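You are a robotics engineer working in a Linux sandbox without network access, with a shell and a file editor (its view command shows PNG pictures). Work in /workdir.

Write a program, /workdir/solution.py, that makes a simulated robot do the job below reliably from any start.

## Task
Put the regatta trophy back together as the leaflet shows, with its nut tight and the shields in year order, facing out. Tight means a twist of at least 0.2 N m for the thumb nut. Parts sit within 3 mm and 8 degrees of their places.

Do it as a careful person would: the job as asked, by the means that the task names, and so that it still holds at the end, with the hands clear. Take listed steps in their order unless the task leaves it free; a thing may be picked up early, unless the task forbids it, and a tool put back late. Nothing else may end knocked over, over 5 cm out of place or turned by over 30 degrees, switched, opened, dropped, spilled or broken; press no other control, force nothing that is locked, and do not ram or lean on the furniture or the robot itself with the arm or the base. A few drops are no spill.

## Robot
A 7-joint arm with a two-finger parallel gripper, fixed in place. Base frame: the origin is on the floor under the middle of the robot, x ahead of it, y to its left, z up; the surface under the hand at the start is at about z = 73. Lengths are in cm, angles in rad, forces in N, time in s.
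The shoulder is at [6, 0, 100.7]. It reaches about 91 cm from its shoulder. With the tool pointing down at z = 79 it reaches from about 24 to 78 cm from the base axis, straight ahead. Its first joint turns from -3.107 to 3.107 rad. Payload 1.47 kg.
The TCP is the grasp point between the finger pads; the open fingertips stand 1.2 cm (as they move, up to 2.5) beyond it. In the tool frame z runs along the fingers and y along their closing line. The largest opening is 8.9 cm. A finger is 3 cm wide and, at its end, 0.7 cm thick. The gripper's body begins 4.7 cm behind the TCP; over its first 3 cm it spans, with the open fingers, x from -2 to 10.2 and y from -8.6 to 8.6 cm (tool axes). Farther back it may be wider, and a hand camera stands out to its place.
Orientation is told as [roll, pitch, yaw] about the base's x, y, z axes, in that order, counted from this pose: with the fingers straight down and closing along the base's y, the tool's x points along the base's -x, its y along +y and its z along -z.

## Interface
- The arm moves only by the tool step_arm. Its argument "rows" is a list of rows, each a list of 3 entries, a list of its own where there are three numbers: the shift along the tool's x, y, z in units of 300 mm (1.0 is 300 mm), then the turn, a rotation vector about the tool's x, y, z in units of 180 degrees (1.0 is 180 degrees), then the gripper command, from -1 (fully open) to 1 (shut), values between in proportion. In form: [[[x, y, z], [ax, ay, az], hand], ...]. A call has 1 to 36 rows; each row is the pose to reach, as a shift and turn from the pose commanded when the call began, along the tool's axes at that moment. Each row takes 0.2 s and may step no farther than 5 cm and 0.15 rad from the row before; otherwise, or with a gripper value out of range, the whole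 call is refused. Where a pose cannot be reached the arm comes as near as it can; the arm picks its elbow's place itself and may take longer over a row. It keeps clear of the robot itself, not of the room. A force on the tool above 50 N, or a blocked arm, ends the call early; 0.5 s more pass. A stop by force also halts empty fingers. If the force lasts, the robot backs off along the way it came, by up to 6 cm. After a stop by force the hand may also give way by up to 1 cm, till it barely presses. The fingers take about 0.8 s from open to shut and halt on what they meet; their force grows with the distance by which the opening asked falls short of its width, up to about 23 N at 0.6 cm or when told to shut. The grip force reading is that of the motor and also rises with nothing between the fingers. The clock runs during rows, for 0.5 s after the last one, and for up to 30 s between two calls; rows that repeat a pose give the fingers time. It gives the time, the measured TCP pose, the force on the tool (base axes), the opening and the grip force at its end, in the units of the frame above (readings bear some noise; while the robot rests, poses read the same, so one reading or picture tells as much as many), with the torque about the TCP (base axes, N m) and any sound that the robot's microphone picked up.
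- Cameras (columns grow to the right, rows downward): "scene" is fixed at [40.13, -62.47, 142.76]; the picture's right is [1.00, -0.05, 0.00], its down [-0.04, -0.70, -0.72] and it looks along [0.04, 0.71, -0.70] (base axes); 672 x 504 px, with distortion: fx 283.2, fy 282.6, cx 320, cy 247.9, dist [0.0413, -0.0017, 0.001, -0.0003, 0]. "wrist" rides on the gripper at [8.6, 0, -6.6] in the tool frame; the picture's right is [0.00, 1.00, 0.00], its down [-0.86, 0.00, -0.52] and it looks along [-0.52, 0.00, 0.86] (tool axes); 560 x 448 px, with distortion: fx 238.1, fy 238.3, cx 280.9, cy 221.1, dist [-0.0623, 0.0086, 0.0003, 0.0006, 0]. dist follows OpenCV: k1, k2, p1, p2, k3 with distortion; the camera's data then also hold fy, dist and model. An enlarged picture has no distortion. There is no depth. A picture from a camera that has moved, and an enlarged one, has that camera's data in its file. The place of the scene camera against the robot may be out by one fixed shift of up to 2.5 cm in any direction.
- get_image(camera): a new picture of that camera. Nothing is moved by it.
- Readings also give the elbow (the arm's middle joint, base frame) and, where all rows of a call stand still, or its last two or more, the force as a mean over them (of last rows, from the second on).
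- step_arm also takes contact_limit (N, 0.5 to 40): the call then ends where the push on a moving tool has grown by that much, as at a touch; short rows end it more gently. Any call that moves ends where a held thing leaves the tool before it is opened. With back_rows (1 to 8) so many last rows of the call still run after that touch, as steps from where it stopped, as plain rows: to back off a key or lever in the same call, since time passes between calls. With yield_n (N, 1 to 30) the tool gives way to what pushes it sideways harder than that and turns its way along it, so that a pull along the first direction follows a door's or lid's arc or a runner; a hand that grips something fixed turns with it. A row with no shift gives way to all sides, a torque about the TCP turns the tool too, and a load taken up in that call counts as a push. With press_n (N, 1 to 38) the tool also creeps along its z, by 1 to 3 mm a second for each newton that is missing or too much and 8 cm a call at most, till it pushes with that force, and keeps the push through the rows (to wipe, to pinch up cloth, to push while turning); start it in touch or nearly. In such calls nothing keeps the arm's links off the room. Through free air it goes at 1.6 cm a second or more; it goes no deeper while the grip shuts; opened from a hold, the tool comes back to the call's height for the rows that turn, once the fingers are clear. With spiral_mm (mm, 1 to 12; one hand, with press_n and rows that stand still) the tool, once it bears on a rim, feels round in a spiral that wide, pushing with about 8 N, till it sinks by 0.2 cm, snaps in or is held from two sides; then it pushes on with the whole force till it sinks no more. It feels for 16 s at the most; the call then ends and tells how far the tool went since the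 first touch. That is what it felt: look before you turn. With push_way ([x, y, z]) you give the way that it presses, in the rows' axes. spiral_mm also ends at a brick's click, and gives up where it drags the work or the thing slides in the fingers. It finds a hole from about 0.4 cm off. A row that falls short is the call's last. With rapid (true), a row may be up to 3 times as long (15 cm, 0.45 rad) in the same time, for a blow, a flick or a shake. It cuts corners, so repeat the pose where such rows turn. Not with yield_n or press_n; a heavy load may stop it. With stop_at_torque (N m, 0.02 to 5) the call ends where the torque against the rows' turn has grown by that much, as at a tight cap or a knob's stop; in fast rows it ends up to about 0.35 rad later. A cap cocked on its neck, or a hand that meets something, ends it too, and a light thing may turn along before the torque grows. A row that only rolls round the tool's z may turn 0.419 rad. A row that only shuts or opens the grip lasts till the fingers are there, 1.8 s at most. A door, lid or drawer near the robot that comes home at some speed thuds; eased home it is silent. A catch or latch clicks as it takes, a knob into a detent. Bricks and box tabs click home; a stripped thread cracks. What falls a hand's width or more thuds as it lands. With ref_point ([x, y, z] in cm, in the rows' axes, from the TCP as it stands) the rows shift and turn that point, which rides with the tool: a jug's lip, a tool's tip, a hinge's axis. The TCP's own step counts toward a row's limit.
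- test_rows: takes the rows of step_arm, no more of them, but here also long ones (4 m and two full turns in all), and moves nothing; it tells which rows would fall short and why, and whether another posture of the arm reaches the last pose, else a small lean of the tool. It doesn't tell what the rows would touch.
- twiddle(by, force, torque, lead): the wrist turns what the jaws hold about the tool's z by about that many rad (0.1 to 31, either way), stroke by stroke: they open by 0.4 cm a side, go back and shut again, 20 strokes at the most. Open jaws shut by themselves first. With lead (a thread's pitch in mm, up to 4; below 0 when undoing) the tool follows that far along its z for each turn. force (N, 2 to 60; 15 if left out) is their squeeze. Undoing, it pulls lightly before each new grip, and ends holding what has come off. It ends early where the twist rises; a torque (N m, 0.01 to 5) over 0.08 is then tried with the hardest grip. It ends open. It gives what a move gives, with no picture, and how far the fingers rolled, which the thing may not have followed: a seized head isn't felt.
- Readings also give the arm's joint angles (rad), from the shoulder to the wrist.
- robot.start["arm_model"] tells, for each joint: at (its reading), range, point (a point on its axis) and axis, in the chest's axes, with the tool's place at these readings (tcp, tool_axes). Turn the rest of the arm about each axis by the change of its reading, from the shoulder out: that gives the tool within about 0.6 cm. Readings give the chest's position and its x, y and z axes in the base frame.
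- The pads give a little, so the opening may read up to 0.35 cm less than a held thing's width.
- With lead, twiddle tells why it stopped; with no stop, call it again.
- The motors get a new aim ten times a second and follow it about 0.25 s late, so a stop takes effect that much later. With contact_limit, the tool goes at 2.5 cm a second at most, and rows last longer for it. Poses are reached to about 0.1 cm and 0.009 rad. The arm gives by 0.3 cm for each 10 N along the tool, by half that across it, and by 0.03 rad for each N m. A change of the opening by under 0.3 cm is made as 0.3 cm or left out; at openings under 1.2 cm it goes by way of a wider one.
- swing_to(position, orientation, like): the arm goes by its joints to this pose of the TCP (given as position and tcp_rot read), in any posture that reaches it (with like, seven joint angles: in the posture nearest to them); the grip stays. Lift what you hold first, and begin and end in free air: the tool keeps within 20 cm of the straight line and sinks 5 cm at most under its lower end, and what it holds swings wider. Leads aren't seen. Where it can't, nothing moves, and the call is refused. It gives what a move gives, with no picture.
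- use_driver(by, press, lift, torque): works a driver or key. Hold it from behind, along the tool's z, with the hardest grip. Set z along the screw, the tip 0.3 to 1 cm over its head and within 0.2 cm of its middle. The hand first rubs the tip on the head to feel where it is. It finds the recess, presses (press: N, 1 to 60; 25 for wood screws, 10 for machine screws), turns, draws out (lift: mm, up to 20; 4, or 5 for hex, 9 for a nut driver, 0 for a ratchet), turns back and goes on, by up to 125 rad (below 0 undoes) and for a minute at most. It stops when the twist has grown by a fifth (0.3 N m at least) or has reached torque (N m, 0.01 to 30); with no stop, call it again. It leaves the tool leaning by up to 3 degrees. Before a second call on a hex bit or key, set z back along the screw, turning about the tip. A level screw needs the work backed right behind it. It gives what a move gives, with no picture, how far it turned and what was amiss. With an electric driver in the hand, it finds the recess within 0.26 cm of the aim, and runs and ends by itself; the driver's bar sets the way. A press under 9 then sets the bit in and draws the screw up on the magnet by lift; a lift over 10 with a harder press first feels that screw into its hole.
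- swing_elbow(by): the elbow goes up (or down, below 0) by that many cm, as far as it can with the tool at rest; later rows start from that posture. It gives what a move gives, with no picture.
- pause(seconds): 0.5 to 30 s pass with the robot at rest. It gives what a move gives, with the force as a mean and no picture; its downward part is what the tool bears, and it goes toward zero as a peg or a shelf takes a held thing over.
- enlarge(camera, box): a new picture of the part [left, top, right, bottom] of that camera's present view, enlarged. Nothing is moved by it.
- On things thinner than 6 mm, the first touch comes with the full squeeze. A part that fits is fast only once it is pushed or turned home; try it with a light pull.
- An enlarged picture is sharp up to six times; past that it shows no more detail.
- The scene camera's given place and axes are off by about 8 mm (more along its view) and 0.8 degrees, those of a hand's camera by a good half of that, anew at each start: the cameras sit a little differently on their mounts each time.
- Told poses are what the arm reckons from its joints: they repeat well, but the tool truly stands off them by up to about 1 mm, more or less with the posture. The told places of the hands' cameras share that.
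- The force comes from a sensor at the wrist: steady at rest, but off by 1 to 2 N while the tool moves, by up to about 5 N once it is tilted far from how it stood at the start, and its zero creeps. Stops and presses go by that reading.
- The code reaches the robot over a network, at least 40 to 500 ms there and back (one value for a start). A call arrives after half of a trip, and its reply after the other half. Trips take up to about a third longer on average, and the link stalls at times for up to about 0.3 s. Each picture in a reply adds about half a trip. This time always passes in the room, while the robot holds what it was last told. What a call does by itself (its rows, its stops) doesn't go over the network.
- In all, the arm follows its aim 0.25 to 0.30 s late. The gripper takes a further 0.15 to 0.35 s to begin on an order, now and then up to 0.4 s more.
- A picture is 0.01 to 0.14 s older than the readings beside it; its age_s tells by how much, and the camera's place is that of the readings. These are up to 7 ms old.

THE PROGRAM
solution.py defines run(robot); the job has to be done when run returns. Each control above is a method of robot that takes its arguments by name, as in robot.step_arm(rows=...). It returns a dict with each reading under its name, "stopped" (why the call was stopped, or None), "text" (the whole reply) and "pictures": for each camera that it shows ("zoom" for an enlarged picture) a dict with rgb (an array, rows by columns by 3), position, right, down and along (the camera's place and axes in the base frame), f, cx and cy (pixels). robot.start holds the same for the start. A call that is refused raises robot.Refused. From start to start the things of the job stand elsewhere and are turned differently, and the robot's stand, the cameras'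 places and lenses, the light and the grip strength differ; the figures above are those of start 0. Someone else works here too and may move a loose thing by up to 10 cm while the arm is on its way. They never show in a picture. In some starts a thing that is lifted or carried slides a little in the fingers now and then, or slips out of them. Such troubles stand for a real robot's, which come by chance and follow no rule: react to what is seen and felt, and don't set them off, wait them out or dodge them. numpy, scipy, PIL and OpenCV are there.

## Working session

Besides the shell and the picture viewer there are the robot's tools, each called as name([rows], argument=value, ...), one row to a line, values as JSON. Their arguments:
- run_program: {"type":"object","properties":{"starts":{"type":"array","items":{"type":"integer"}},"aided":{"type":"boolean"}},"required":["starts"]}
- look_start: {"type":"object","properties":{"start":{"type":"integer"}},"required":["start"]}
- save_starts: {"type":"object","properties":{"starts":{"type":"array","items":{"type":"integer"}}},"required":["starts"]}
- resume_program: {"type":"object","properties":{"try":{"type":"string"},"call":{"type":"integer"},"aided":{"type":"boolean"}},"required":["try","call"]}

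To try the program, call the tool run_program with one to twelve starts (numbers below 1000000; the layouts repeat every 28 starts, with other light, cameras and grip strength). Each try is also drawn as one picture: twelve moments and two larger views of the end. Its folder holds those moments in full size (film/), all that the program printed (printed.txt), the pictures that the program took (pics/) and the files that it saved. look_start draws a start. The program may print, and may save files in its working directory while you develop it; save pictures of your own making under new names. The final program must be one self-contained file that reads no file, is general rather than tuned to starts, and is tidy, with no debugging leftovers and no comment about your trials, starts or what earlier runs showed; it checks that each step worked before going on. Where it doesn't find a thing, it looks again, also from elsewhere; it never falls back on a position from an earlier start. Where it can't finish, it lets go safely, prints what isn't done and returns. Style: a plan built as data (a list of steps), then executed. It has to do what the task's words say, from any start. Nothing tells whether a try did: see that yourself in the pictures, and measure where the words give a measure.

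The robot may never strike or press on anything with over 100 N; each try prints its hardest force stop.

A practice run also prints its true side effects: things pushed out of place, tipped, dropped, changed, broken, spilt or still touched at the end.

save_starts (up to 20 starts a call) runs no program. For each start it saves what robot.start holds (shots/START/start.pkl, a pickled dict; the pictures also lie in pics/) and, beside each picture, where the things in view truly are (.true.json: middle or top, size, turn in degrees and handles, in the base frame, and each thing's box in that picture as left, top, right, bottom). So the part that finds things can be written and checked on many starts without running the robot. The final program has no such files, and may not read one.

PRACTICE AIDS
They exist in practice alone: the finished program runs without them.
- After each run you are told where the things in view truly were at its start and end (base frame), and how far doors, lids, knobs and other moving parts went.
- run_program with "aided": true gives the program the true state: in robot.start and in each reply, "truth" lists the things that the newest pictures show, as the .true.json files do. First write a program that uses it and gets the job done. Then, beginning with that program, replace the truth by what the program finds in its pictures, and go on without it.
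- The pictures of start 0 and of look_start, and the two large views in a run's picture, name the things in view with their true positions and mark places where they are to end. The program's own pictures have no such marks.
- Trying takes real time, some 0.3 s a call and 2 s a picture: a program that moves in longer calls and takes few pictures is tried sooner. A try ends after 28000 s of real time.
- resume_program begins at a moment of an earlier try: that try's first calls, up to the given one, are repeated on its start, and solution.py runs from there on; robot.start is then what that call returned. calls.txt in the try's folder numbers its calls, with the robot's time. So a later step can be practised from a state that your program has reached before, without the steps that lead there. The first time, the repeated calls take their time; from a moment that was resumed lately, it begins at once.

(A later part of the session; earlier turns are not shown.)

```bash
cd /workdir && ls && wc -l src/* && cat src/a_head* src/b_arm* src/c_shape*
```

```text
__pycache__
base.py
build.sh
dev_arm.py
dev_log.py
dev_run.py
dev_sweep.py
dev_x.py
dump.py
ed.py
lib.py
meas.py
mock.py
montage.py
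old
pics
pk.py
runs
shots
solution.py
src
start0
t1.py
t10.py
t11.py
t12.py
t13.py
t2.py
t3.py
t4.py
t5.py
t6.py
t7.py
t8.py
t9.py
tmp
  117 src/a_head.py
   65 src/b_arm.py
  100 src/c_shape.py
  179 src/d_parts.py
  227 src/e_view.py
  216 src/f_motion.py
  298 src/g_sight.py
  387 src/h_job.py
 1589 total
"""Puts the regatta trophy back together, step by step as its leaflet shows.

Lengths are in cm, angles in rad, forces in N.  A pose is a 4 x 4 matrix.
"""
from collections import namedtuple
from functools import lru_cache

import cv2
import numpy as np
from scipy.optimize import linear_sum_assignment
from scipy.spatial import ConvexHull
from scipy.spatial.transform import Rotation

TABLE = 73.0
UP = np.array([0.0, 0.0, 1.0])


class Trouble(Exception):
    """Something did not go as planned."""


class Defeat(Exception):
    """The job cannot be finished."""


class Missing(Trouble):
    """A thing is not where it was believed to be."""

    def __init__(self, thing, news="is not where it was"):
        super().__init__(f"the {thing.name} {news}")
        self.thing = thing


# ---------------------------------------------------------------- poses

def pose(position=(0, 0, 0), turn=(0, 0, 0)):
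    """The pose with this position and this rotation vector."""
    T = np.eye(4)
    T[:3, :3] = cv2.Rodrigues(np.array(turn, float))[0]
    T[:3, 3] = position
    return T


def upright(x=0.0, y=0.0, z=0.0, yaw=0.0):
    return pose((x, y, z), (0, 0, yaw))


def inverse(T):
    out = np.eye(4)
    out[:3, :3] = T[:3, :3].T
    out[:3, 3] = -T[:3, :3].T @ T[:3, 3]
    return out


def apply(T, points):
    return np.asarray(points, float) @ T[:3, :3].T + T[:3, 3]


def turn_of(T):
    return Rotation.from_matrix(T[:3, :3]).as_rotvec()


def yaw_of(T):
    return float(np.arctan2(-T[0, 1], T[1, 1]))


def raised(T, height):
    return pose((0, 0, height)) @ T


def slid(T, goal):
    """A pose, slid and turned on level ground to where another is."""
    out = upright(yaw=yaw_of(goal @ inverse(T))) @ T
    out[:2, 3] = goal[:2, 3]
    return out


def wrap(angle):
    return (angle + np.pi) % (2 * np.pi) - np.pi


def unit(v):
    return v / np.maximum(np.linalg.norm(v, axis=-1, keepdims=True), 1e-12)


def gap_between(A, B):
    """Distance and angle from one pose to another."""
    D = inverse(A) @ B
    return float(np.linalg.norm(D[:3, 3])), float(np.linalg.norm(turn_of(D)))


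DOWNWARD = pose(turn=(0, np.pi, 0))


def tool_pose(position, yaw, lean=0.0):
    """The tool pointing down; a lean above 0 lifts the side that bears the camera."""
    return upright(*position, yaw) @ pose(turn=(0, lean, 0)) @ DOWNWARD


class Frame:
    """A pose within a parent frame.  A fit moves `local` about the expected pose, `home`."""

    def __init__(self, local=np.eye(4), parent=None):
        self.put(local, parent)

    def put(self, local, parent=None):
        self.local, self.home, self.parent = local, local, parent

    @property
    def pose(self):
        return self.local if self.parent is None else self.parent.pose @ self.local

    @property
    def chain(self):
        return [self] + ([] if self.parent is None else self.parent.chain)



# ---------------------------------------------------------------- the arm

class Linkage:
    """Forward and inverse kinematics from the robot's own description."""

    def __init__(self, start):
        model = start["arm_model"]
        chest = np.array(start["chest position"], float)
        self.rest = np.array(model["at"])
        self.limits = np.array(model["range"])
        self.points = np.array(model["point"]) + chest
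        self.axes = unit(np.array(model["axis"]))
        self.tool = np.eye(4)
        self.tool[:3, :3] = Rotation.from_matrix(np.array(model["tool_axes"]).T).as_matrix()
        self.tool[:3, 3] = np.array(model["tcp"]) + chest
        self.shoulder = self.points[0]

    def forward(self, angles):
        """The tool's pose, and a point and the direction of each joint's axis."""
        R, t = np.eye(3), np.zeros(3)
        points, axes = np.empty((7, 3)), np.empty((7, 3))
        for i, change in enumerate(angles - self.rest):
            points[i], axes[i] = R @ self.points[i] + t, R @ self.axes[i]
            step = cv2.Rodrigues(axes[i] * change)[0]
            R, t = step @ R, step @ (t - points[i]) + points[i]
        T = np.eye(4)
        T[:3, :3], T[:3, 3] = R, t
        return T @ self.tool, points, axes

    def bearing(self, position):
        return float(np.arctan2(position[1] - self.shoulder[1], position[0] - self.shoulder[0]))

    def radius(self, position):
        return float(np.hypot(*(position[:2] - self.shoulder[:2])))

    def solve(self, T, swivel=0.0, near=None):
        """Joint angles for a pose, elbow up, with the third joint at swivel; or None."""
        if near is None:
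            wrist = T[:3, 3] - 24 * T[:3, 2]
            heading = self.bearing(wrist)
            stretch = np.clip((self.radius(wrist) - 42) / 30, -0.6, 0.9)
            near = [heading - swivel, 0.7 * stretch, swivel, 2.1 - 1.4 * stretch, 0, 1.2,
                    wrap(heading - yaw_of(T) - np.pi)]
        angles = np.array(near, float)
        angles[2] = swivel
        free = [0, 1, 3, 4, 5, 6]
        for _ in range(30):
            now, points, axes = self.forward(angles)
            miss = np.r_[(T[:3, 3] - now[:3, 3]) / 30, cv2.Rodrigues(T[:3, :3] @ now[:3, :3].T)[0].ravel()]
            if np.linalg.norm(miss) < 1e-3:
                angles[6] = wrap(angles[6])
                return angles
            J = np.c_[np.cross(axes, now[:3, 3] - points) / 30, axes].T[:, free]
            step = np.linalg.solve(J.T @ J + 1e-4 * np.eye(6), J.T @ miss)
            angles[free] += step * min(1.0, 0.5 / np.abs(step).max())
        return None

    def ease(self, angles):
        """How far a posture stays from the joints' ends, full stretch, a straight wrist and leaning back."""
        if angles is None:
            return -1.0
        room = np.minimum(angles - self.limits[:, 0], self.limits[:, 1] - angles)
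        return float(min(room.min(), angles[3] - 0.35, angles[5] - 0.1, angles[1] + 0.75))


# ---------------------------------------------------------------- shapes

def box(x, y, z):
    """Corners of a box; each argument is a range, or half of a width about zero."""
    x, y, z = [r if np.ndim(r) else (-r, r) for r in (x, y, z)]
    return np.array([(a, b, c) for a in x for b in y for c in z], float)


def circle(radius, z, count=48):
    a = (np.arange(count) + 0.5) * 2 * np.pi / count
    return np.c_[radius * np.cos(a), radius * np.sin(a), np.full(count, z)]


def turned(*profile, count=48):
    """A solid of revolution about z through these (radius, height) pairs."""
    return np.vstack([circle(radius, z, count) for radius, z in profile])


def plate(outline, half_thickness):
    """A plate in the x-z plane."""
    return np.array([(x, y, z) for x, z in outline for y in (-half_thickness, half_thickness)], float)


def oblong(x, y, half_x, half_y, z):
    return np.array([(x + a * half_x, y + b * half_y, z) for a, b in ((-1, -1), (1, -1), (1, 1), (-1, 1))])


class Shape:
    """Convex solids and closed lines drawn on them, with points along all their edges."""

    def __init__(self, solids, marks=(), spacing=0.25):
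        self.corners = [np.array(points, float) for points in solids]
        self.planes, edges = [], []
        for points in self.corners:
            hull = ConvexHull(points)
            self.planes.append(np.unique(hull.equations.round(5), axis=0))
            normals = hull.equations[:, :3]
            for i, (face, beside) in enumerate(zip(hull.simplices, hull.neighbors)):
                for k, j in enumerate(beside):
                    bend = normals[i] @ normals[j]
                    if j > i and bend < 0.9998:
                        a, b = points[np.delete(face, k)]
                        edges.append((a, b, normals[i], normals[j], bend < 0.93))
        for loop, normal in marks:
            edges += [(a, b, normal, normal, True) for a, b in zip(loop, np.roll(loop, -1, axis=0))]
        rows = []
        for a, b, first, second, sharp in edges:
            length = np.linalg.norm(b - a)
            count = max(1, round(length / spacing))
            rows += [np.r_[a + (b - a) * (k + 0.5) / count, (b - a) / length, first, second, sharp,
                           length / count] for k in range(count)]
        rows = np.array(rows)
        self.points, self.along, self.first, self.second = np.split(rows[:, :12], 4, axis=1)
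        self.sharp, self.lengths = rows[:, 12] > 0, rows[:, 13]
        self.vertices = np.vstack(self.corners)
        self.middle = (self.vertices.min(0) + self.vertices.max(0)) / 2
        self.radius = np.linalg.norm(self.vertices - self.middle, axis=1).max()

    def hides(self, points, eye, margin=-0.02):
        """Which of these points lie behind the shape as seen from the eye (shape's frame)."""
        hidden = np.zeros(len(points), bool)
        aside = np.linalg.norm(np.cross(unit(points - eye), self.middle - eye), axis=1)
        near = np.flatnonzero(aside < self.radius + margin)
        for planes in self.planes if len(near) else ():
            start = points[near] @ planes[:, :3].T + planes[:, 3] - margin
            rate = (eye - points[near]) @ planes[:, :3].T
            rate[np.abs(rate) < 1e-9] = 1e-9
            enter = np.where(rate < 0, -start / rate, 0.0).max(axis=1)
            leave = np.where(rate > 0, -start / rate, 1.0).min(axis=1)
            hidden[near] |= np.maximum(enter, 0.0) < np.minimum(leave, 1.0)
        return hidden

    def seen_from(self, eye):
        """Indices of the edge points that show from the eye (shape's frame)."""
        sight = unit(eye - self.points)
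        a, b = (sight * self.first).sum(1), (sight * self.second).sum(1)
        index = np.flatnonzero(np.where(self.sharp, np.maximum(a, b) > 0.02, a * b < 0))
        return index[~self.hides(self.points[index], eye)]

    def distance(self, points, most):
        """About how near these points (shape's frame) come to the shape, if nearer than `most`."""
        for corners, planes in zip(self.corners, self.planes):
            near = points[((points > corners.min(0) - most) & (points < corners.max(0) + most)).all(1)]
            if len(near):
                most = min(most, (near @ planes[:, :3].T + planes[:, 3]).max(axis=1).min())
            if most < 0:
                break
        return float(most)


def distance_between(first, A, second, B, most):
    """About how near two shapes at these poses come to each other, if nearer than `most`."""
    D = inverse(A) @ B
    if np.linalg.norm(apply(D, second.middle) - first.middle) > first.radius + second.radius + most:
        return most
    most = first.distance(apply(D, second.points), most)
    return second.distance(apply(inverse(D), first.points), most)
```

```bash
cd /workdir && cat src/d_parts* src/e_view*
```

```text
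# ---------------------------------------------------------------- the hand

def fingertips(width):
    """How far the fingertips stand beyond the TCP at this opening."""
    return float(np.sqrt(5.5 ** 2 - (width / 2 - 0.9) ** 2) - 3.0)


@lru_cache(maxsize=None)
def fingers(width):
    inner, tip = width / 2, fingertips(width)
    pad = plate([(-1.3, tip), (1.3, tip), (1.6, tip - 0.3), (1.6, tip - 3.9), (-1.6, tip - 3.9),
                 (-1.6, tip - 0.3)], 0.35) + (0, inner + 0.35, 0)
    back = box(0.85, (inner + 0.7, inner + 1.35), (tip - 4.0, tip - 1.0))
    link = np.vstack([box(1.3, (inner + 0.4, inner + 1.6), (tip - 4.9, tip - 3.9)),
                      box(1.3, (1.4, 2.8), (-6.5, -6.0))])
    knuckle = np.vstack([box(0.7, (inner + 0.9, inner + 1.6), (tip - 4.9, tip - 3.9)),
                         box(0.7, (inner + 1.6, min(inner + 5.2, 8.6)), (tip - 8.2, tip - 5.7))])
    return Shape([solid * (1, side, 1) for solid in (pad, back, link, knuckle) for side in (1, -1)],
                 spacing=0.4)


GRIPPER = Shape([np.vstack([oblong(0, 0, 2.1, 4.8, -4.7), oblong(0, 0, 2.5, 5.1, -7.0),
                            oblong(0, 0, 3.7, 4.3, -15.5)]),
                 turned((4.0, -15.5), (4.8, -26.0), count=12),
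                 box((-5.5, -3.2), 1.7, (-12.4, -8.1)),
                 box(1.0, 5.5, (-17.5, -15.5)),
                 plate([(7.2, -7.5), (9.6, -6.1), (11.3, -8.9), (8.9, -10.3)], 1.4),
                 plate([(3.3, -12.0), (3.9, -12.9), (8.6, -9.4), (8.0, -8.5)], 0.6)], spacing=0.6)

Grip = namedtuple("Grip", "tool width cost")  # the tool's pose in a thing's frame, and the width there
LEANS = np.radians((0, 15, 25, 35, 45, -15, -33))
OVER = np.radians((-35, 45, 55))  # leans of the grips that turn a thing over by a right angle


def pinch(x, y, low, width, yaw, lean, setback=0.0):
    """The tool's pose with the pads' middle over x, y and their lowest point at `low`.

    The setback moves the pads toward the side that the hand leans to.
    """
    height = low + 1.6 * np.cos(lean) + 1.6 * abs(np.sin(lean)) - 0.12 * abs(np.sin(2 * lean))
    pads = tool_pose((np.sign(lean) * setback, 0, height), 0, lean)
    return upright(x, y, 0, yaw) @ pads @ pose((0, 0, 1.6 - fingertips(width)))


def pinches(x, low, width, yaws=(0, np.pi), cost=0.0):
    return [Grip(pinch(x, 0, low, width, yaw, lean), width, cost) for yaw in yaws for lean in LEANS]


# ---------------------------------------------------------------- the things

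# A sort of thing.  Its origin is where it bears on what carries it, and its rests are the poses in
# which it can lie on level ground.  A ring is the same however it is turned about its z.  The
# patch holds points on its surface where its hue shows, the log of red and of blue over green.
Kind = namedtuple("Kind", "shape rests grips round patch", defaults=((np.eye(4),), (), False, None))


def ring(profile, hole, low):
    top, radius = profile[-1][1], max(radius for radius, _ in profile)
    shape = Shape([turned(*profile)], [(circle(hole, top, 24), UP), (circle(hole, 0, 24), -UP)], spacing=0.15)
    rests = [np.eye(4), pose((-top / 2, 0, radius), (0, np.pi / 2, 0))]
    if len(profile) > 2:
        rests.append(pose((0, 0, top), (np.pi, 0, 0)))
    over = [Grip(inverse(rest) @ pinch(0, 0, 0.15, 2 * radius, 0, lean, max(2.4 - radius, 0)), 2 * radius, 0.8)
            for rest in rests[::2] for lean in OVER]
    return Kind(shape, rests, pinches(0, low, 2 * radius, [0]) + over, True, circle(0.95, top + 0.03, 16))


def flat(shape, grips, left, right, height, patch=None):
    """A part that stands in a slot.  Lying on its side, it is taken from left to right at that height."""
    hull = ConvexHull(shape.vertices)
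    sides = np.diff(shape.vertices[hull.simplices], axis=1)
    areas = np.linalg.norm(np.cross(sides[:, 0], sides[:, 1]), axis=1)
    rests, width = [], right - left
    for side in (1, -1):
        *normal, offset = hull.equations[np.argmax(areas * (side * hull.equations[:, 1] > 0.9))]
        up = -np.array(normal)
        ahead = unit(UP - up[2] * up)
        rest = pose((0, 0, -offset))
        rest[:3, :3] = ahead, np.cross(up, ahead), up
        x, y, _ = apply(rest, ((left + right) / 2, 0, height))
        rests.append(rest)
        for yaw, lean in [(np.pi * (lean < 0), lean) for lean in OVER] + [(0, 0), (np.pi, 0)]:
            tool = pinch(x, y, 0.06, width, yaw, lean, 1.45 * (abs(np.sin(lean)) - np.cos(lean)))
            grips = grips + [Grip(inverse(rest) @ tool, width, 1.0)]
    return Kind(shape, rests, grips, False, patch)


def rod(start, end, radius):
    """A round bar between two points of the x-z plane."""
    (x, z), (far_x, far_z) = start, end
    lie = pose((x, 0, z), (0, np.arctan2(far_x - x, far_z - z), 0))
    return apply(lie, turned((radius, 0), (radius, np.hypot(far_x - x, far_z - z)), count=20))


def tab(half_width, depth):
    return np.vstack([box(half_width, 0.2, (0.15 - depth, 0)), oblong(0, 0, half_width, 0.1, -depth)])


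DECK = np.array([(x, side * y, 2.6) for side in (1, -1) for x, y in
                 ((-10.9, 0), (-8.8, 1.23), (-6.05, 2.12), (-2.5, 2.63), (1.55, 2.79), (5.5, 2.59), (9.25, 2.07))])
KEEL = DECK * (0.84, 0.675, 0) + (0.43, 0, 0)
SHEET = pose((0, -9.6, 0), (np.arctan2(26.5, 15.1), 0, 0))  # the leaflet's printed face

PLINTH = Kind(Shape([np.vstack([oblong(0, 0, 11.8, 6.3, 0), oblong(0, 0, 11.2, 5.7, 3.4)]),
                     np.vstack([box(0.39, 0.39, (3.4, 13.0)), oblong(0, 0, 0.29, 0.29, 13.25)]) + (0, 0.7, 0),
                     turned((0.3, 13.25), (0.3, 14.35), (0.2, 14.5), count=20) + (0, 0.7, 0)],
                    [(oblong(4.2 * i, -4.5, 1.24, 0.36, 3.4), UP) for i in range(-2, 3)], spacing=0.2))
STRIP = Kind(Shape([box(14.0, 2.5, (0, 2.0))]))
BLOCK = Kind(Shape([box(10.5, 4.5, (0, 4.4))]))
LEAFLET = Kind(Shape([apply(SHEET, box(21.0, (0, 30.5), (-0.1, 0)))],
                     [(apply(SHEET, oblong(12.6, 4.75, 6.5, 3.4, 0)), SHEET[:3, 2])], spacing=0.5))
FURNITURE = Kind(Shape([box((-70, 130), (4.0, 30), (18.0, 23.5)),  # in the leaflet's frame: window sill,
                        box((12, 42), (5.5, 24), (23, 64)),  # the cup on it,
                        box((-130, 130), (21, 30), (0, 64)),  # wall,
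                        box((-130, -44), (-18.5, 21), (0, 7.5)),  # till boxes,
                        box((-130, -54), (-11, 21), (0, 15)),  # their aerials,
                        box((-130, -58), (0, 21), (0, 45)),  # their notice,
                        box((56, 130), (-45, 21), (0, 17))], spacing=2.0))  # bottles
TIER = ring([(2.9, 0), (2.9, 1.2), (2.6, 1.8)], 0.62, 0.25)
BELL = ring([(2.3, 0), (2.3, 0.9), (1.4, 1.6)], 0.62, 0.22)
COLUMN = ring([(1.3, 0), (1.3, 2.6)], 0.62, 1.1)
DISC = ring([(1.7, 0), (2.5, 0.4), (2.5, 1.2)], 0.62, 0.3)
NUT = ring([(0.8, 0), (1.35, 0.4), (1.35, 1.4)], 0.33, 0.35)
HULL = Kind(Shape([np.vstack([DECK, KEEL])],
                  [(oblong(x, 0, half_x, half_y, 2.6), UP) for x, half_x, half_y in
                   ((-6.0, 0.85, 0.26), (-2.9, 0.76, 0.26), (0, 0.48, 0.48), (7.6, 0.85, 0.26))], spacing=0.15),
            grips=pinches(0.6, 0.8, 5.5))
SHIELD = flat(Shape([plate([(-1.1, 0), (1.1, 0), (1.7, 1.0), (1.7, 3.2), (-1.7, 3.2), (-1.7, 1.0)], 0.19),
                     tab(1.1, 1.2)], spacing=0.12),
              pinches(0, 1.0, 0.4), -1.7, 1.7, 2.3, plate([(x, 1.25) for x in np.linspace(-1, 1, 9)], 0.23))
RUDDER = flat(Shape([box(1.05, 0.48, (0, 1.57)), rod((-1.05, 0.92), (-3.6, 1.19), 0.18), tab(0.8, 4.0)],
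                    spacing=0.12),
              pinches(0, 0.3, 1.0), -3.6, 1.05, 1.19)
MAINSAIL = flat(Shape([box(0.89, 0.38, (0, 0.38)), rod((0, 0.38), (0, 13.6), 0.29),
                       rod((0.29, 2.2), (8.15, 2.2), 0.17), tab(0.7, 2.2),
                       plate([(0.29, 2.36), (7.86, 2.36), (5.05, 8.02), (0.84, 13.03), (0.29, 13.03)], 0.145)],
                      spacing=0.15),
                pinches(2.2, 7.3, 0.3), -0.29, 8.15, 2.3)
JIB = flat(Shape([box(0.97, 0.38, (0, 0.38)), tab(0.8, 2.2),
                  plate([(-0.85, 0.38), (0.85, 0.38), (1.9, 1.3), (1.9, 10.05), (-4.0, 1.3)], 0.15)], spacing=0.15),
           pinches(0.4, 7.3, 0.3) + pinches(0, 5.0, 0.3, cost=0.05), -4.0, 1.9, 1.45)
PILLAR = Kind(Shape([turned((8.0, -30.0), (8.0, 10.0), count=12)], spacing=3.0))  # the arm's own, up to its shoulder

ENAMELS = {"red shield": (1.15, -0.45), "white shield": (0.18, -0.18), "blue shield": (0.0, 0.45),
           "yellow shield": (0.38, -1.9), "green shield": (-0.3, -0.85)}
HUES = ENAMELS | {"round tier": (0.1, -0.1), "bell foot": (0.1, -0.15), "column": (-0.15, 0.55),
                  "sea disc": (-1.1, -0.1), "thumb nut": (0.33, -0.95)}
STRIP_SLOTS = [upright(5.6 * i, 0, 2.0) for i in range(-2, 3)]
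RIG = {"rudder": (RUDDER, upright(1.42, -3.05, 4.4)),  # what stands in the block, and in which slot
       "mainsail": (MAINSAIL, upright(-8.15, 2.9, 4.4)), "jib": (JIB, upright(7.95, 2.95, 4.4))}
LOOSE = {"plinth": PLINTH, "leaflet": LEAFLET, "block": BLOCK, "strip": STRIP, "hull": HULL, "sea disc": DISC,
         "round tier": TIER, "bell foot": BELL, "column": COLUMN, "thumb nut": NUT}
HALF_TURN = upright(yaw=np.pi)


class Thing(Frame):
    """One thing in the room, where it is believed to be."""

    def __init__(self, name, kind, local=np.eye(4), parent=None):
        super().__init__(local, parent)
        self.name, self.kind, self.shape, self.hue = name, kind, kind.shape, HUES.get(name)

    @property
    def corners(self):
        return apply(self.pose, self.shape.vertices)

    @property
    def middle(self):
        return apply(self.pose, self.shape.middle)

    @property
    def standing(self):
        return self.pose[2, 2] > 0.9

    @property
    def held(self):
        return not isinstance(self.chain[-1], Thing)


# ---------------------------------------------------------------- pictures

EDGE = 0.03  # the slope of log brightness, per pixel, that half counts as an edge


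class View(Frame):
    """A picture and its camera.  `mount` is how the camera truly sits against its told pose."""

    def __init__(self, picture, mount, hand=(), things=()):
        told = np.eye(4)
        axes = np.array([picture["right"], picture["down"], picture["along"]]).T
        told[:3, :3], told[:3, 3] = Rotation.from_matrix(axes).as_matrix(), picture["position"]
        super().__init__(told)
        self.mount, self.hand, self.things = mount, hand, things
        self.rgb = np.ascontiguousarray(picture["rgb"])
        self.tone = cv2.GaussianBlur(np.log(self.rgb.astype(np.float32) + 25), (0, 0), 0.8)
        self.size = np.array(self.rgb.shape[1::-1])
        self.focal = np.array([picture["f"], picture.get("fy", picture["f"])])
        self.centre = np.array([picture["cx"], picture["cy"]])
        self.dist = picture.get("dist")

    @property
    def camera(self):
        return self.local @ self.mount.local

    @property
    def eye(self):
        return self.camera[:3, 3]

    def project(self, points, camera=None):
        q = apply(inverse(self.camera if camera is None else camera), points)
        flat = q[..., :2] / np.maximum(q[..., 2:], 0.3 * np.abs(q[..., :2]).max(-1, keepdims=True) + 1e-6)
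        if self.dist is not None:
            r2 = (flat ** 2).sum(-1, keepdims=True)
            flat = flat * (1 + self.dist[0] * r2 + self.dist[1] * r2 ** 2)
        return flat * self.focal + self.centre

    def shows(self, points, own=None):
        """Which of these points are in the picture with nothing known before them."""
        pixels = self.project(points)
        free = ((pixels >= 3) & (pixels <= self.size - 4)).all(1)
        screens = [(shape, T, -0.05 if own and own.held else 0.12) for shape, T in self.hand]
        screens += [(thing.shape, thing.pose, -0.02) for thing in self.things if thing is not own]
        for shape, T, margin in screens:
            back = inverse(T)
            free[free] = ~shape.hides(apply(back, points[free]), apply(back, self.eye), margin)
        return free

    def open_part(self, skipped):
        """A mask of the picture without the hand and the known things, but for those skipped."""
        mask = np.ones(self.rgb.shape[:2], np.float32)
        screens = list(self.hand) + [(thing.shape, thing.pose) for thing in self.things if thing not in skipped]
        for shape, T in screens:
            for corners in shape.corners:
                rim = cv2.convexHull(self.project(apply(T, corners)).round().astype(np.int32))
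                cv2.fillConvexPoly(mask, rim, 0.0)
        return cv2.erode(mask, np.ones((5, 5)), borderValue=0)

    def pixel_size(self, point):
        return float(np.linalg.norm(point - self.eye) / self.focal[0])

    @staticmethod
    def read(image, pixels):
        pixels = pixels.astype(np.float32)
        return cv2.remap(image, pixels[..., 0], pixels[..., 1], cv2.INTER_LINEAR,
                         borderMode=cv2.BORDER_REPLICATE)

    def tones(self, thing, points):
        """The log colours at those of a thing's points that show."""
        points = apply(thing.pose, points)
        points = points[self.shows(points)]
        if not len(points):
            return np.zeros((0, 3))
        return np.log(self.read(self.rgb, self.project(points)[None])[0] + 5.0)

    def hue(self, thing, points):
        """The log of red and of blue over green at a thing's points; None if too few show."""
        tones = self.tones(thing, points)
        return np.median(tones[:, ::2] - tones[:, 1:2], axis=0) if len(tones) > len(points) / 3 else None

    def face(self, shield):
        """The hue of a shield, and how clearly its year is on its -y side (below 0: on the other); or None."""
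        sight = unit(apply(inverse(shield.pose), self.eye) - shield.shape.middle)
        side = np.sign(sight[1])
        year, plain = [np.array([(x, 0.23 * side, z) for x in np.linspace(-1, 1, 31) for z in heights])
                       for heights in ((1.95, 2.15, 2.35), (1.1, 1.25, 1.4))]
        bands = [self.tones(shield, points)[:, :2].mean(1) for points in (year, plain)]
        if abs(sight[1]) < 0.25 or min(map(len, bands)) < 60:
            return None
        return self.hue(shield, plain), side * (0.06 + bands[1].std() - bands[0].std())

    def outline(self, thing):
        """The thing's edge points that show, their weights, pixels and normals in the picture."""
        shape, T = thing.shape, thing.pose
        index = shape.seen_from(apply(inverse(T), self.eye))
        index = index[self.shows(apply(T, shape.points[index]), thing)]
        points = apply(T, shape.points[index])
        pixels = self.project(points)
        along = self.project(points + 0.01 * shape.along[index] @ T[:3, :3].T) - pixels
        length = np.minimum(np.linalg.norm(along, axis=1) * shape.lengths[index] / 0.01, 8.0)
        return points, length / 4, pixels, unit(along)[:, ::-1] * (1, -1)

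    def edges_near(self, pixels, normals, reach):
        """For each pixel, how far along its normal the likeliest edge lies, and how clear it is."""
        offsets = np.arange(-int(2 * reach) - 2, int(2 * reach) + 2.1, 0.5)
        sideways = normals[:, ::-1] * (1, -1)
        line = pixels[:, None] + offsets[None, :, None] * normals[:, None]
        profile = sum(self.read(self.tone, line + s * sideways[:, None]) for s in (-2, 0, 2)) / 3
        slope = np.linalg.norm(profile[:, 4:] - profile[:, :-4], axis=2) / 2
        offsets = offsets[3:-3]
        before, here, after = slope[:, :-2], slope[:, 1:-1], slope[:, 2:]
        strength = here ** 2 / (here ** 2 + EDGE ** 2)
        merit = ((here >= before) & (here > after)) * strength * here ** 0.25 \
            * np.exp(-0.5 * (offsets / reach) ** 2)
        rows, best = np.arange(len(pixels)), merit.argmax(1)
        a, b, c = before[rows, best], here[rows, best], after[rows, best]
        fine = 0.25 * (a - c) / np.minimum(a - 2 * b + c, -1e-9)
        return offsets[best] + np.clip(fine, -0.25, 0.25), strength[rows, best] * (merit[rows, best] > 0)

    def support(self, thing, across=False):
        """The share of the thing's visible edges that the picture bears out; or of those that run across it."""
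        points, weight, pixels, normals = self.outline(thing)
        if len(points) < 6:
            return 0.0
        if across:
            weight = weight * normals[:, 1] ** 4
        reach = max(1.2, 0.05 / self.pixel_size(points.mean(0)))
        offset, clear = self.edges_near(pixels, normals, reach)
        return float((weight * clear * np.exp(-0.5 * (offset / reach) ** 2)).sum() / (weight.sum() + 0.1))


def support(views, things):
    """The mean support for these things, by how much of them each view shows."""
    pairs = [(view.support(thing), view.outline(thing)[1].sum() ** 0.5) for view in views for thing in things]
    shares, weights = np.array(pairs).reshape(-1, 2).T
    return float(shares @ weights / (weights.sum() + 0.3))


def fit(sights, slack, reaches=(0.4, 0.25, 0.15, 0.08, 0.05, 0.05)):
    """Moves frames so that the things' edges fall on the edges in the pictures.

    sights lists (view, thing) pairs.  slack gives, for each frame that may move, how far it is
    likely to be from its home along and about its three axes.
    """
    frames = list(slack)
    stiffness = np.concatenate([1 / np.square(slack[frame]) for frame in frames])
    for distance in reaches:
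        strays = [inverse(frame.home) @ frame.local for frame in frames]
        normal = np.diag(stiffness)
        pull = -stiffness * np.concatenate([np.r_[D[:3, 3], turn_of(D)] for D in strays])
        for view, thing in sights:
            points, weight, pixels, normals = view.outline(thing)
            if len(points) < 4:
                continue
            reach = max(1.5, distance / view.pixel_size(points.mean(0)))
            offset, clear = view.edges_near(pixels, normals, reach)
            weight = weight * clear / (1 + (offset / reach) ** 2) ** 2 / (4 + reach ** 2 / 4)
            slope = np.stack([((view.project(points + nudge) - pixels) * normals).sum(1)
                              for nudge in 1e-3 * np.eye(3)], axis=1) / 1e-3
            movers = [(frame, frame.pose, 1) for frame in thing.chain]
            movers += [(view, view.local, -1), (view.mount, view.camera, -1)]
            J = np.zeros((len(points), len(stiffness)))
            for frame, T, sign in movers:
                if frame in slack:
                    axes, k = T[:3, :3] @ strays[frames.index(frame)][:3, :3].T, 6 * frames.index(frame)
                    J[:, k:k + 6] = sign * np.c_[slope @ axes, np.cross(points - T[:3, 3], slope) @ axes]
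            normal += J.T @ (J * weight[:, None])
            pull += J.T @ (weight * offset)
        for frame, D, step in zip(frames, strays, np.linalg.solve(normal, pull).reshape(-1, 6)):
            frame.local = frame.home @ pose(D[:3, 3] + step[:3], step[3:]) @ pose(turn=turn_of(D))


def scan(views, group, ground, span, spins, count, floor=None):
    """The likeliest places on level ground for a group of things, by their edges as seen from above.

    The things have to be put as if they stood on the origin.  `ground` is the pose of the middle
    of the area to search, `span` its half length and half width, and `floor` the thing whose top it
    is, if any.  Gives ground poses.
    """
    above, rows = 1000.0 * UP, []
    for thing in group:
        shape, T = thing.shape, thing.pose
        index = shape.seen_from(apply(inverse(T), above))
        rows.append(np.c_[apply(T, shape.points[index]), shape.along[index] @ T[:2, :3].T, shape.lengths[index]])
    rows = np.vstack(rows)
    rows = rows[rows[:, 2] > -0.1]
    length = np.cumsum(rows[:, 5] * np.hypot(rows[:, 3], rows[:, 4]))
    rows = rows[np.searchsorted(length, (np.arange(100) + 0.5) * length[-1] / 100)]
    spots, ways = rows[:, 0] + 1j * rows[:, 1], np.angle(rows[:, 3] + 1j * rows[:, 4])
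    radius = np.abs(spots).max()
    cell = float(np.clip(radius / 30, 0.2, 0.6))
    levels = np.round(rows[:, 2] / cell / 2) * cell * 2
    border = int(radius / cell) + 2
    across, down = (np.array(span) / cell).astype(int)
    x, y = np.meshgrid(np.arange(-across - border, across + border + 1), np.arange(-down - border, down + border + 1))
    plane = apply(ground, cell * np.stack([x, y, 0 * x], axis=-1))

    sums = {level: np.zeros(x.shape, np.complex64) for level in set(levels)}
    counts = {level: np.full(x.shape, 0.3, np.float32) for level in set(levels)}
    for view in views:
        blur = 0.4 * cell / view.pixel_size(np.r_[view.eye[:2], TABLE])
        picture = np.dstack([cv2.GaussianBlur(view.tone, (0, 0), blur), view.open_part(group + [floor])])
        for level in sums:
            flat_view = view.read(picture, view.project(plane + level * UP))
            slopes = [cv2.Sobel(flat_view[..., :3], -1, i, 1 - i, scale=0.125) for i in (1, 0)]
            doubled = ((slopes[0] + 1j * slopes[1]) ** 2).sum(2)
            sums[level] += flat_view[..., 3] * doubled / (np.abs(doubled) + (2 * EDGE) ** 2)
            counts[level] += flat_view[..., 3]
    fields = {level: sums[level] / counts[level] for level in sums}

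    peaks = []
    for yaw in np.linspace(0, 2 * np.pi, int(4 * radius / cell) if spins else 1, endpoint=False):
        score = np.zeros((2 * down + 1, 2 * across + 1), np.float32)
        for spot, way, level in zip(spots * np.exp(1j * yaw) / cell, ways + yaw, levels):
            i, j = border + round(spot.imag), border + round(spot.real)
            score -= (fields[level][i:i + 2 * down + 1, j:j + 2 * across + 1] * complex(np.exp(-2j * way))).real
        i, j = np.nonzero(score == cv2.dilate(score, np.ones((7, 7))))
        peaks += [(score[i[k], j[k]], upright(cell * (j[k] - across), cell * (i[k] - down), 0, yaw))
                  for k in np.argsort(-score[i, j])[:count]]
    places = []
    for _, T in sorted(peaks, key=lambda peak: -peak[0]):
        if all(shift > 6 * cell or turn > 0.4 for shift, turn in (gap_between(T, other) for other in places)):
            places.append(T)
        if len(places) == count:
            break
    return [ground @ T for T in places]
```

```bash
cd /workdir && cat src/f_motion* 
```

```text
# ---------------------------------------------------------------- moving

Stance = namedtuple("Stance", "tool rise angles cost")  # the angles are those with the tool raised by `rise`


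def opening(width):
    """How wide the jaws open for a part of this width."""
    return min(width + 1.4, 8.9)


def awkwardness(T):
    """How far a tool pose is from pointing straight down, in the ways that matter."""
    if T[2, 2] > -0.45 or abs(T[2, 1]) > 0.37:
        return np.inf
    return float(np.arccos(min(-T[2, 2], 1.0)) + 0.1 * (T[2, 0] < -0.1))


class Arm:
    """Moves the hand among the things whose places are known."""

    def __init__(self, robot):
        self.robot, self.linkage = robot, Linkage(robot.start)
        self.hand, self.jaws = Frame(), -1.0
        self.things = []
        self.bounds = [Thing("pillar", PILLAR, pose(self.linkage.shoulder))]
        self.refused = []
        self.load, self.load_width = None, 0.0
        self.note(robot.start)

    def note(self, reading):
        T = pose(reading["position"])
        T[:3, :3] = Rotation.from_euler("xyz", reading["tcp_rot"]).as_matrix()
        self.hand.put(T @ DOWNWARD)
        self.reading, self.angles = reading, np.array(reading["joint angles"])
        self.width = round(max(reading["width"], 0.0), 1)

    def call(self, control, **arguments):
        """Works one of the robot's controls.  Gives the reason if it was stopped."""
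        try:
            self.note(getattr(self.robot, control)(**arguments))
        except self.robot.Refused as refusal:
            raise Trouble(f"refused: {refusal}") from None
        stopped = self.reading["stopped"]
        if self.load and ("left the tool" in (stopped or "") or self.reading["width"] < self.load_width / 2):
            part, self.load = self.load, None
            part.put(part.pose)
            raise Missing(part, "has slipped out of the fingers")
        return stopped

    def move(self, T, step=3.0, **options):
        """Goes straight to a pose.  Gives the reason if it is stopped on the way."""
        while True:
            D = inverse(self.hand.pose) @ T
            shift, turn = D[:3, 3], turn_of(D)
            count = int(max(np.linalg.norm(shift) / step, np.linalg.norm(turn) / 0.1)) + 1
            parts = [min(k / count, 1.0) for k in range(1, count + 2)][:36]
            rows = [[list(part * shift / 30), list(part * turn / np.pi), self.jaws] for part in parts]
            stopped = self.call("step_arm", rows=rows, **options)
            if stopped or parts[-1] == 1.0 or gap_between(self.hand.pose, T)[0] > np.linalg.norm(shift) - 0.5:
                return stopped

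    def reach(self, T, step=3.0, **options):
        """Goes straight to a pose, through what should be free air."""
        stopped = self.move(T, step, **options)
        if stopped or gap_between(self.hand.pose, T)[0] > 0.6:
            raise Trouble(f"the hand did not get there: {stopped}")

    def rise(self, height, step=3.0):
        self.move(raised(self.hand.pose, height), step)

    def set_jaws(self, width):
        self.jaws = float(np.clip(1 - (width - 0.07) / 4.44, -1, 1))
        self.call("step_arm", rows=[[[0, 0, 0], [0, 0, 0], self.jaws]] * 3)

    def cargo(self):
        """The held thing and its pose in the tool's frame; or None."""
        return self.load and (self.load, inverse(self.hand.pose) @ self.load.pose)

    def clearance(self, T, width, cargo=None, angles=None, skip=None, most=3.0):
        """The least gap between the room's things and the arm with its tool at T."""
        bodies = [(GRIPPER, T, 0.5), (fingers(round(width, 1)), T, 0.0)]
        if cargo:
            skip = cargo[0]
            bodies.append((skip.shape, T @ cargo[1], 0.0))
        standing = [(thing.shape, thing.pose) for thing in self.bounds + self.things
                    if thing is not skip and thing is not self.load]
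        for shape, A, spare in bodies:
            most = min(most, apply(A, shape.vertices)[:, 2].min() - TABLE - spare + 0.3)
            for other, B in standing:
                most = distance_between(shape, A, other, B, most + spare) - spare
        if angles is not None:
            elbow, wrist = self.linkage.forward(angles)[1][[3, 5]]
            links = np.vstack([np.linspace(elbow, wrist, 10), np.linspace(wrist, apply(T, -24.7 * UP), 3)])
            most = min(most, links[:, 2].min() - TABLE - 7.0)
            for other, B in standing[1:]:
                most = other.distance(apply(inverse(B), links), most + 7.0) - 7.0
        return most

    def posture(self, T, rise, width, skip=None):
        """The best stance in which the arm gets to T and to `rise` above it; or None."""
        options = []
        for swivel in (0.0, 0.4, -0.4, 0.8, -0.8, 1.15, -1.15):
            low = self.linkage.solve(T, swivel)
            high = None if low is None else self.linkage.solve(raised(T, rise), swivel, low)
            ease = min(self.linkage.ease(low), self.linkage.ease(high))
            if ease > 0.1 and abs(high[6] - low[6]) < 1 \
                    and all(np.abs(high - other).max() > 0.15 for other in self.refused) \
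                    and self.clearance(T, width, None, low, skip, 1.0) > 0.1:
                cost = 3 * max(0.3 - ease, 0) + 0.5 * abs(swivel) + 0.02 * abs(high[6])
                options.append(Stance(T, rise, high, cost))
            if options and ease > 0.3:
                break
        return min(options, key=lambda option: option.cost, default=None)

    def stance(self, T, width, cargo, least=0.2):
        """How the hand can come straight down on T, and go up again, with and without a part; or None."""
        part, hold = cargo
        if awkwardness(T) == np.inf:
            return None
        gap = self.clearance(T, width, skip=part, most=1.0)
        if gap < least or all(self.linkage.solve(T, swivel) is None for swivel in (0.0, 0.8)):
            return None
        over = apply(T @ hold, part.shape.vertices)[:, 2].max() \
            - apply(T, fingers(round(width, 1)).vertices)[:, 2].min()
        hovers = []
        for rise in np.arange(1.5, 25, 1.5):
            gap = min(gap, self.clearance(raised(T, rise), width, skip=part, most=1.0))
            if gap < least:
                break
            room = self.clearance(raised(T, rise), width, cargo, most=2.0) if rise > max(over + 1.5, 4.0) else 0
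            if room > 0.6:
                hovers.append((rise, awkwardness(T) + 2 * max(0.45 - gap, 0) + 0.5 * (room < 1.3)))
            if room > 1.3:
                break
        for rise, cost in reversed(hovers):
            found = self.posture(T, rise, width, part)
            if found:
                return found._replace(cost=found.cost + cost)
        return None

    def cheapest(self, options, width, cargo, least):
        """Of options (cost, tool pose, label), the cheapest with a stance: its cost, stance and label."""
        best = np.inf, None, None
        for cost, T, label in sorted(options, key=lambda option: option[0] + awkwardness(option[1])):
            if cost + awkwardness(T) >= best[0] - 0.03:
                break
            stance = self.stance(T, width, cargo, least)
            if stance and cost + stance.cost < best[0]:
                best = cost + stance.cost, stance, label
        return best

    def retreat(self):
        """Goes straight up till the hand and its load are clear of all that is known."""
        if self.jaws == 1 and not self.load:
            self.set_jaws(opening(self.load_width))
        for height in np.arange(0, 22, 2.0):
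            if self.clearance(raised(self.hand.pose, height), self.width, self.cargo()) > 1.5:
                break
        self.rise(height + 1.0, 1.0)

    def aloft(self, angles, height):
        """A posture over the given one with hand and load that high above the table; or None."""
        T = self.linkage.forward(angles)[0]
        bodies = [(GRIPPER, T), (fingers(self.width), T)]
        if self.load:
            bodies.append((self.load.shape, T @ self.cargo()[1]))
        lowest = min(apply(A, shape.vertices)[:, 2].min() for shape, A in bodies)
        if lowest >= TABLE + height:
            return angles
        inward = np.r_[unit(self.linkage.shoulder[:2] - T[:2, 3]), 0]
        for pull in (0, 4, -4, 8, -8, 12, 18):
            above = pose(pull * inward) @ raised(T, TABLE + height - lowest)
            found = self.linkage.solve(above, angles[2], angles)
            if found is not None:
                found[6] = np.clip(angles[6] + wrap(found[6] - angles[6]), -2.9, 2.9)
            if self.linkage.ease(found) > 0.1:
                return found
        return None

    def route(self, goal):
        """Postures that lead to the goal with room to spare on the way; a load is kept low."""
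        def room(angles):
            return self.clearance(self.linkage.forward(angles)[0], self.width, self.cargo(), angles)

        def legs(postures, length):
            for a, b in zip(postures, postures[1:]):
                count = int(np.ceil((np.abs(b - a) * (1, 1, 1, 1, 0.5, 0.5, 0.25)).max() / length))
                yield from np.linspace(a, b, count + 1)[1:]

        needed = 0.8 * min(room(self.angles), room(goal)) - 0.1
        nearby = gap_between(self.hand.pose, self.linkage.forward(goal)[0])[0] < 8
        for height in (0,) * nearby + (7, 11) * bool(self.load) + (17, 22, 27, 32, 37):
            postures = [self.angles, self.aloft(self.angles, height), self.aloft(goal, height), goal]
            if all(angles is not None for angles in postures) \
                    and all(room(angles) >= needed for angles in legs(postures, 0.03)):
                return list(legs(postures, 0.7))
        raise Trouble("no free way for the arm")

    def travel(self, stance):
        """Swings through free air to the raised pose of a stance."""
        goal = raised(stance.tool, stance.rise)
        try:
            postures = self.route(stance.angles)
            for posture, T in zip(postures, [self.linkage.forward(p)[0] for p in postures[:-1]] + [goal]):
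                turn = Rotation.from_matrix((T @ DOWNWARD)[:3, :3]).as_euler("xyz")
                stopped = self.call("swing_to", position=list(T[:3, 3]), orientation=list(turn), like=list(posture))
                if stopped:
                    raise Trouble(stopped)
        except Missing:
            raise
        except Trouble:
            self.refused.append(stance.angles)
            raise
        self.reach(goal)
```

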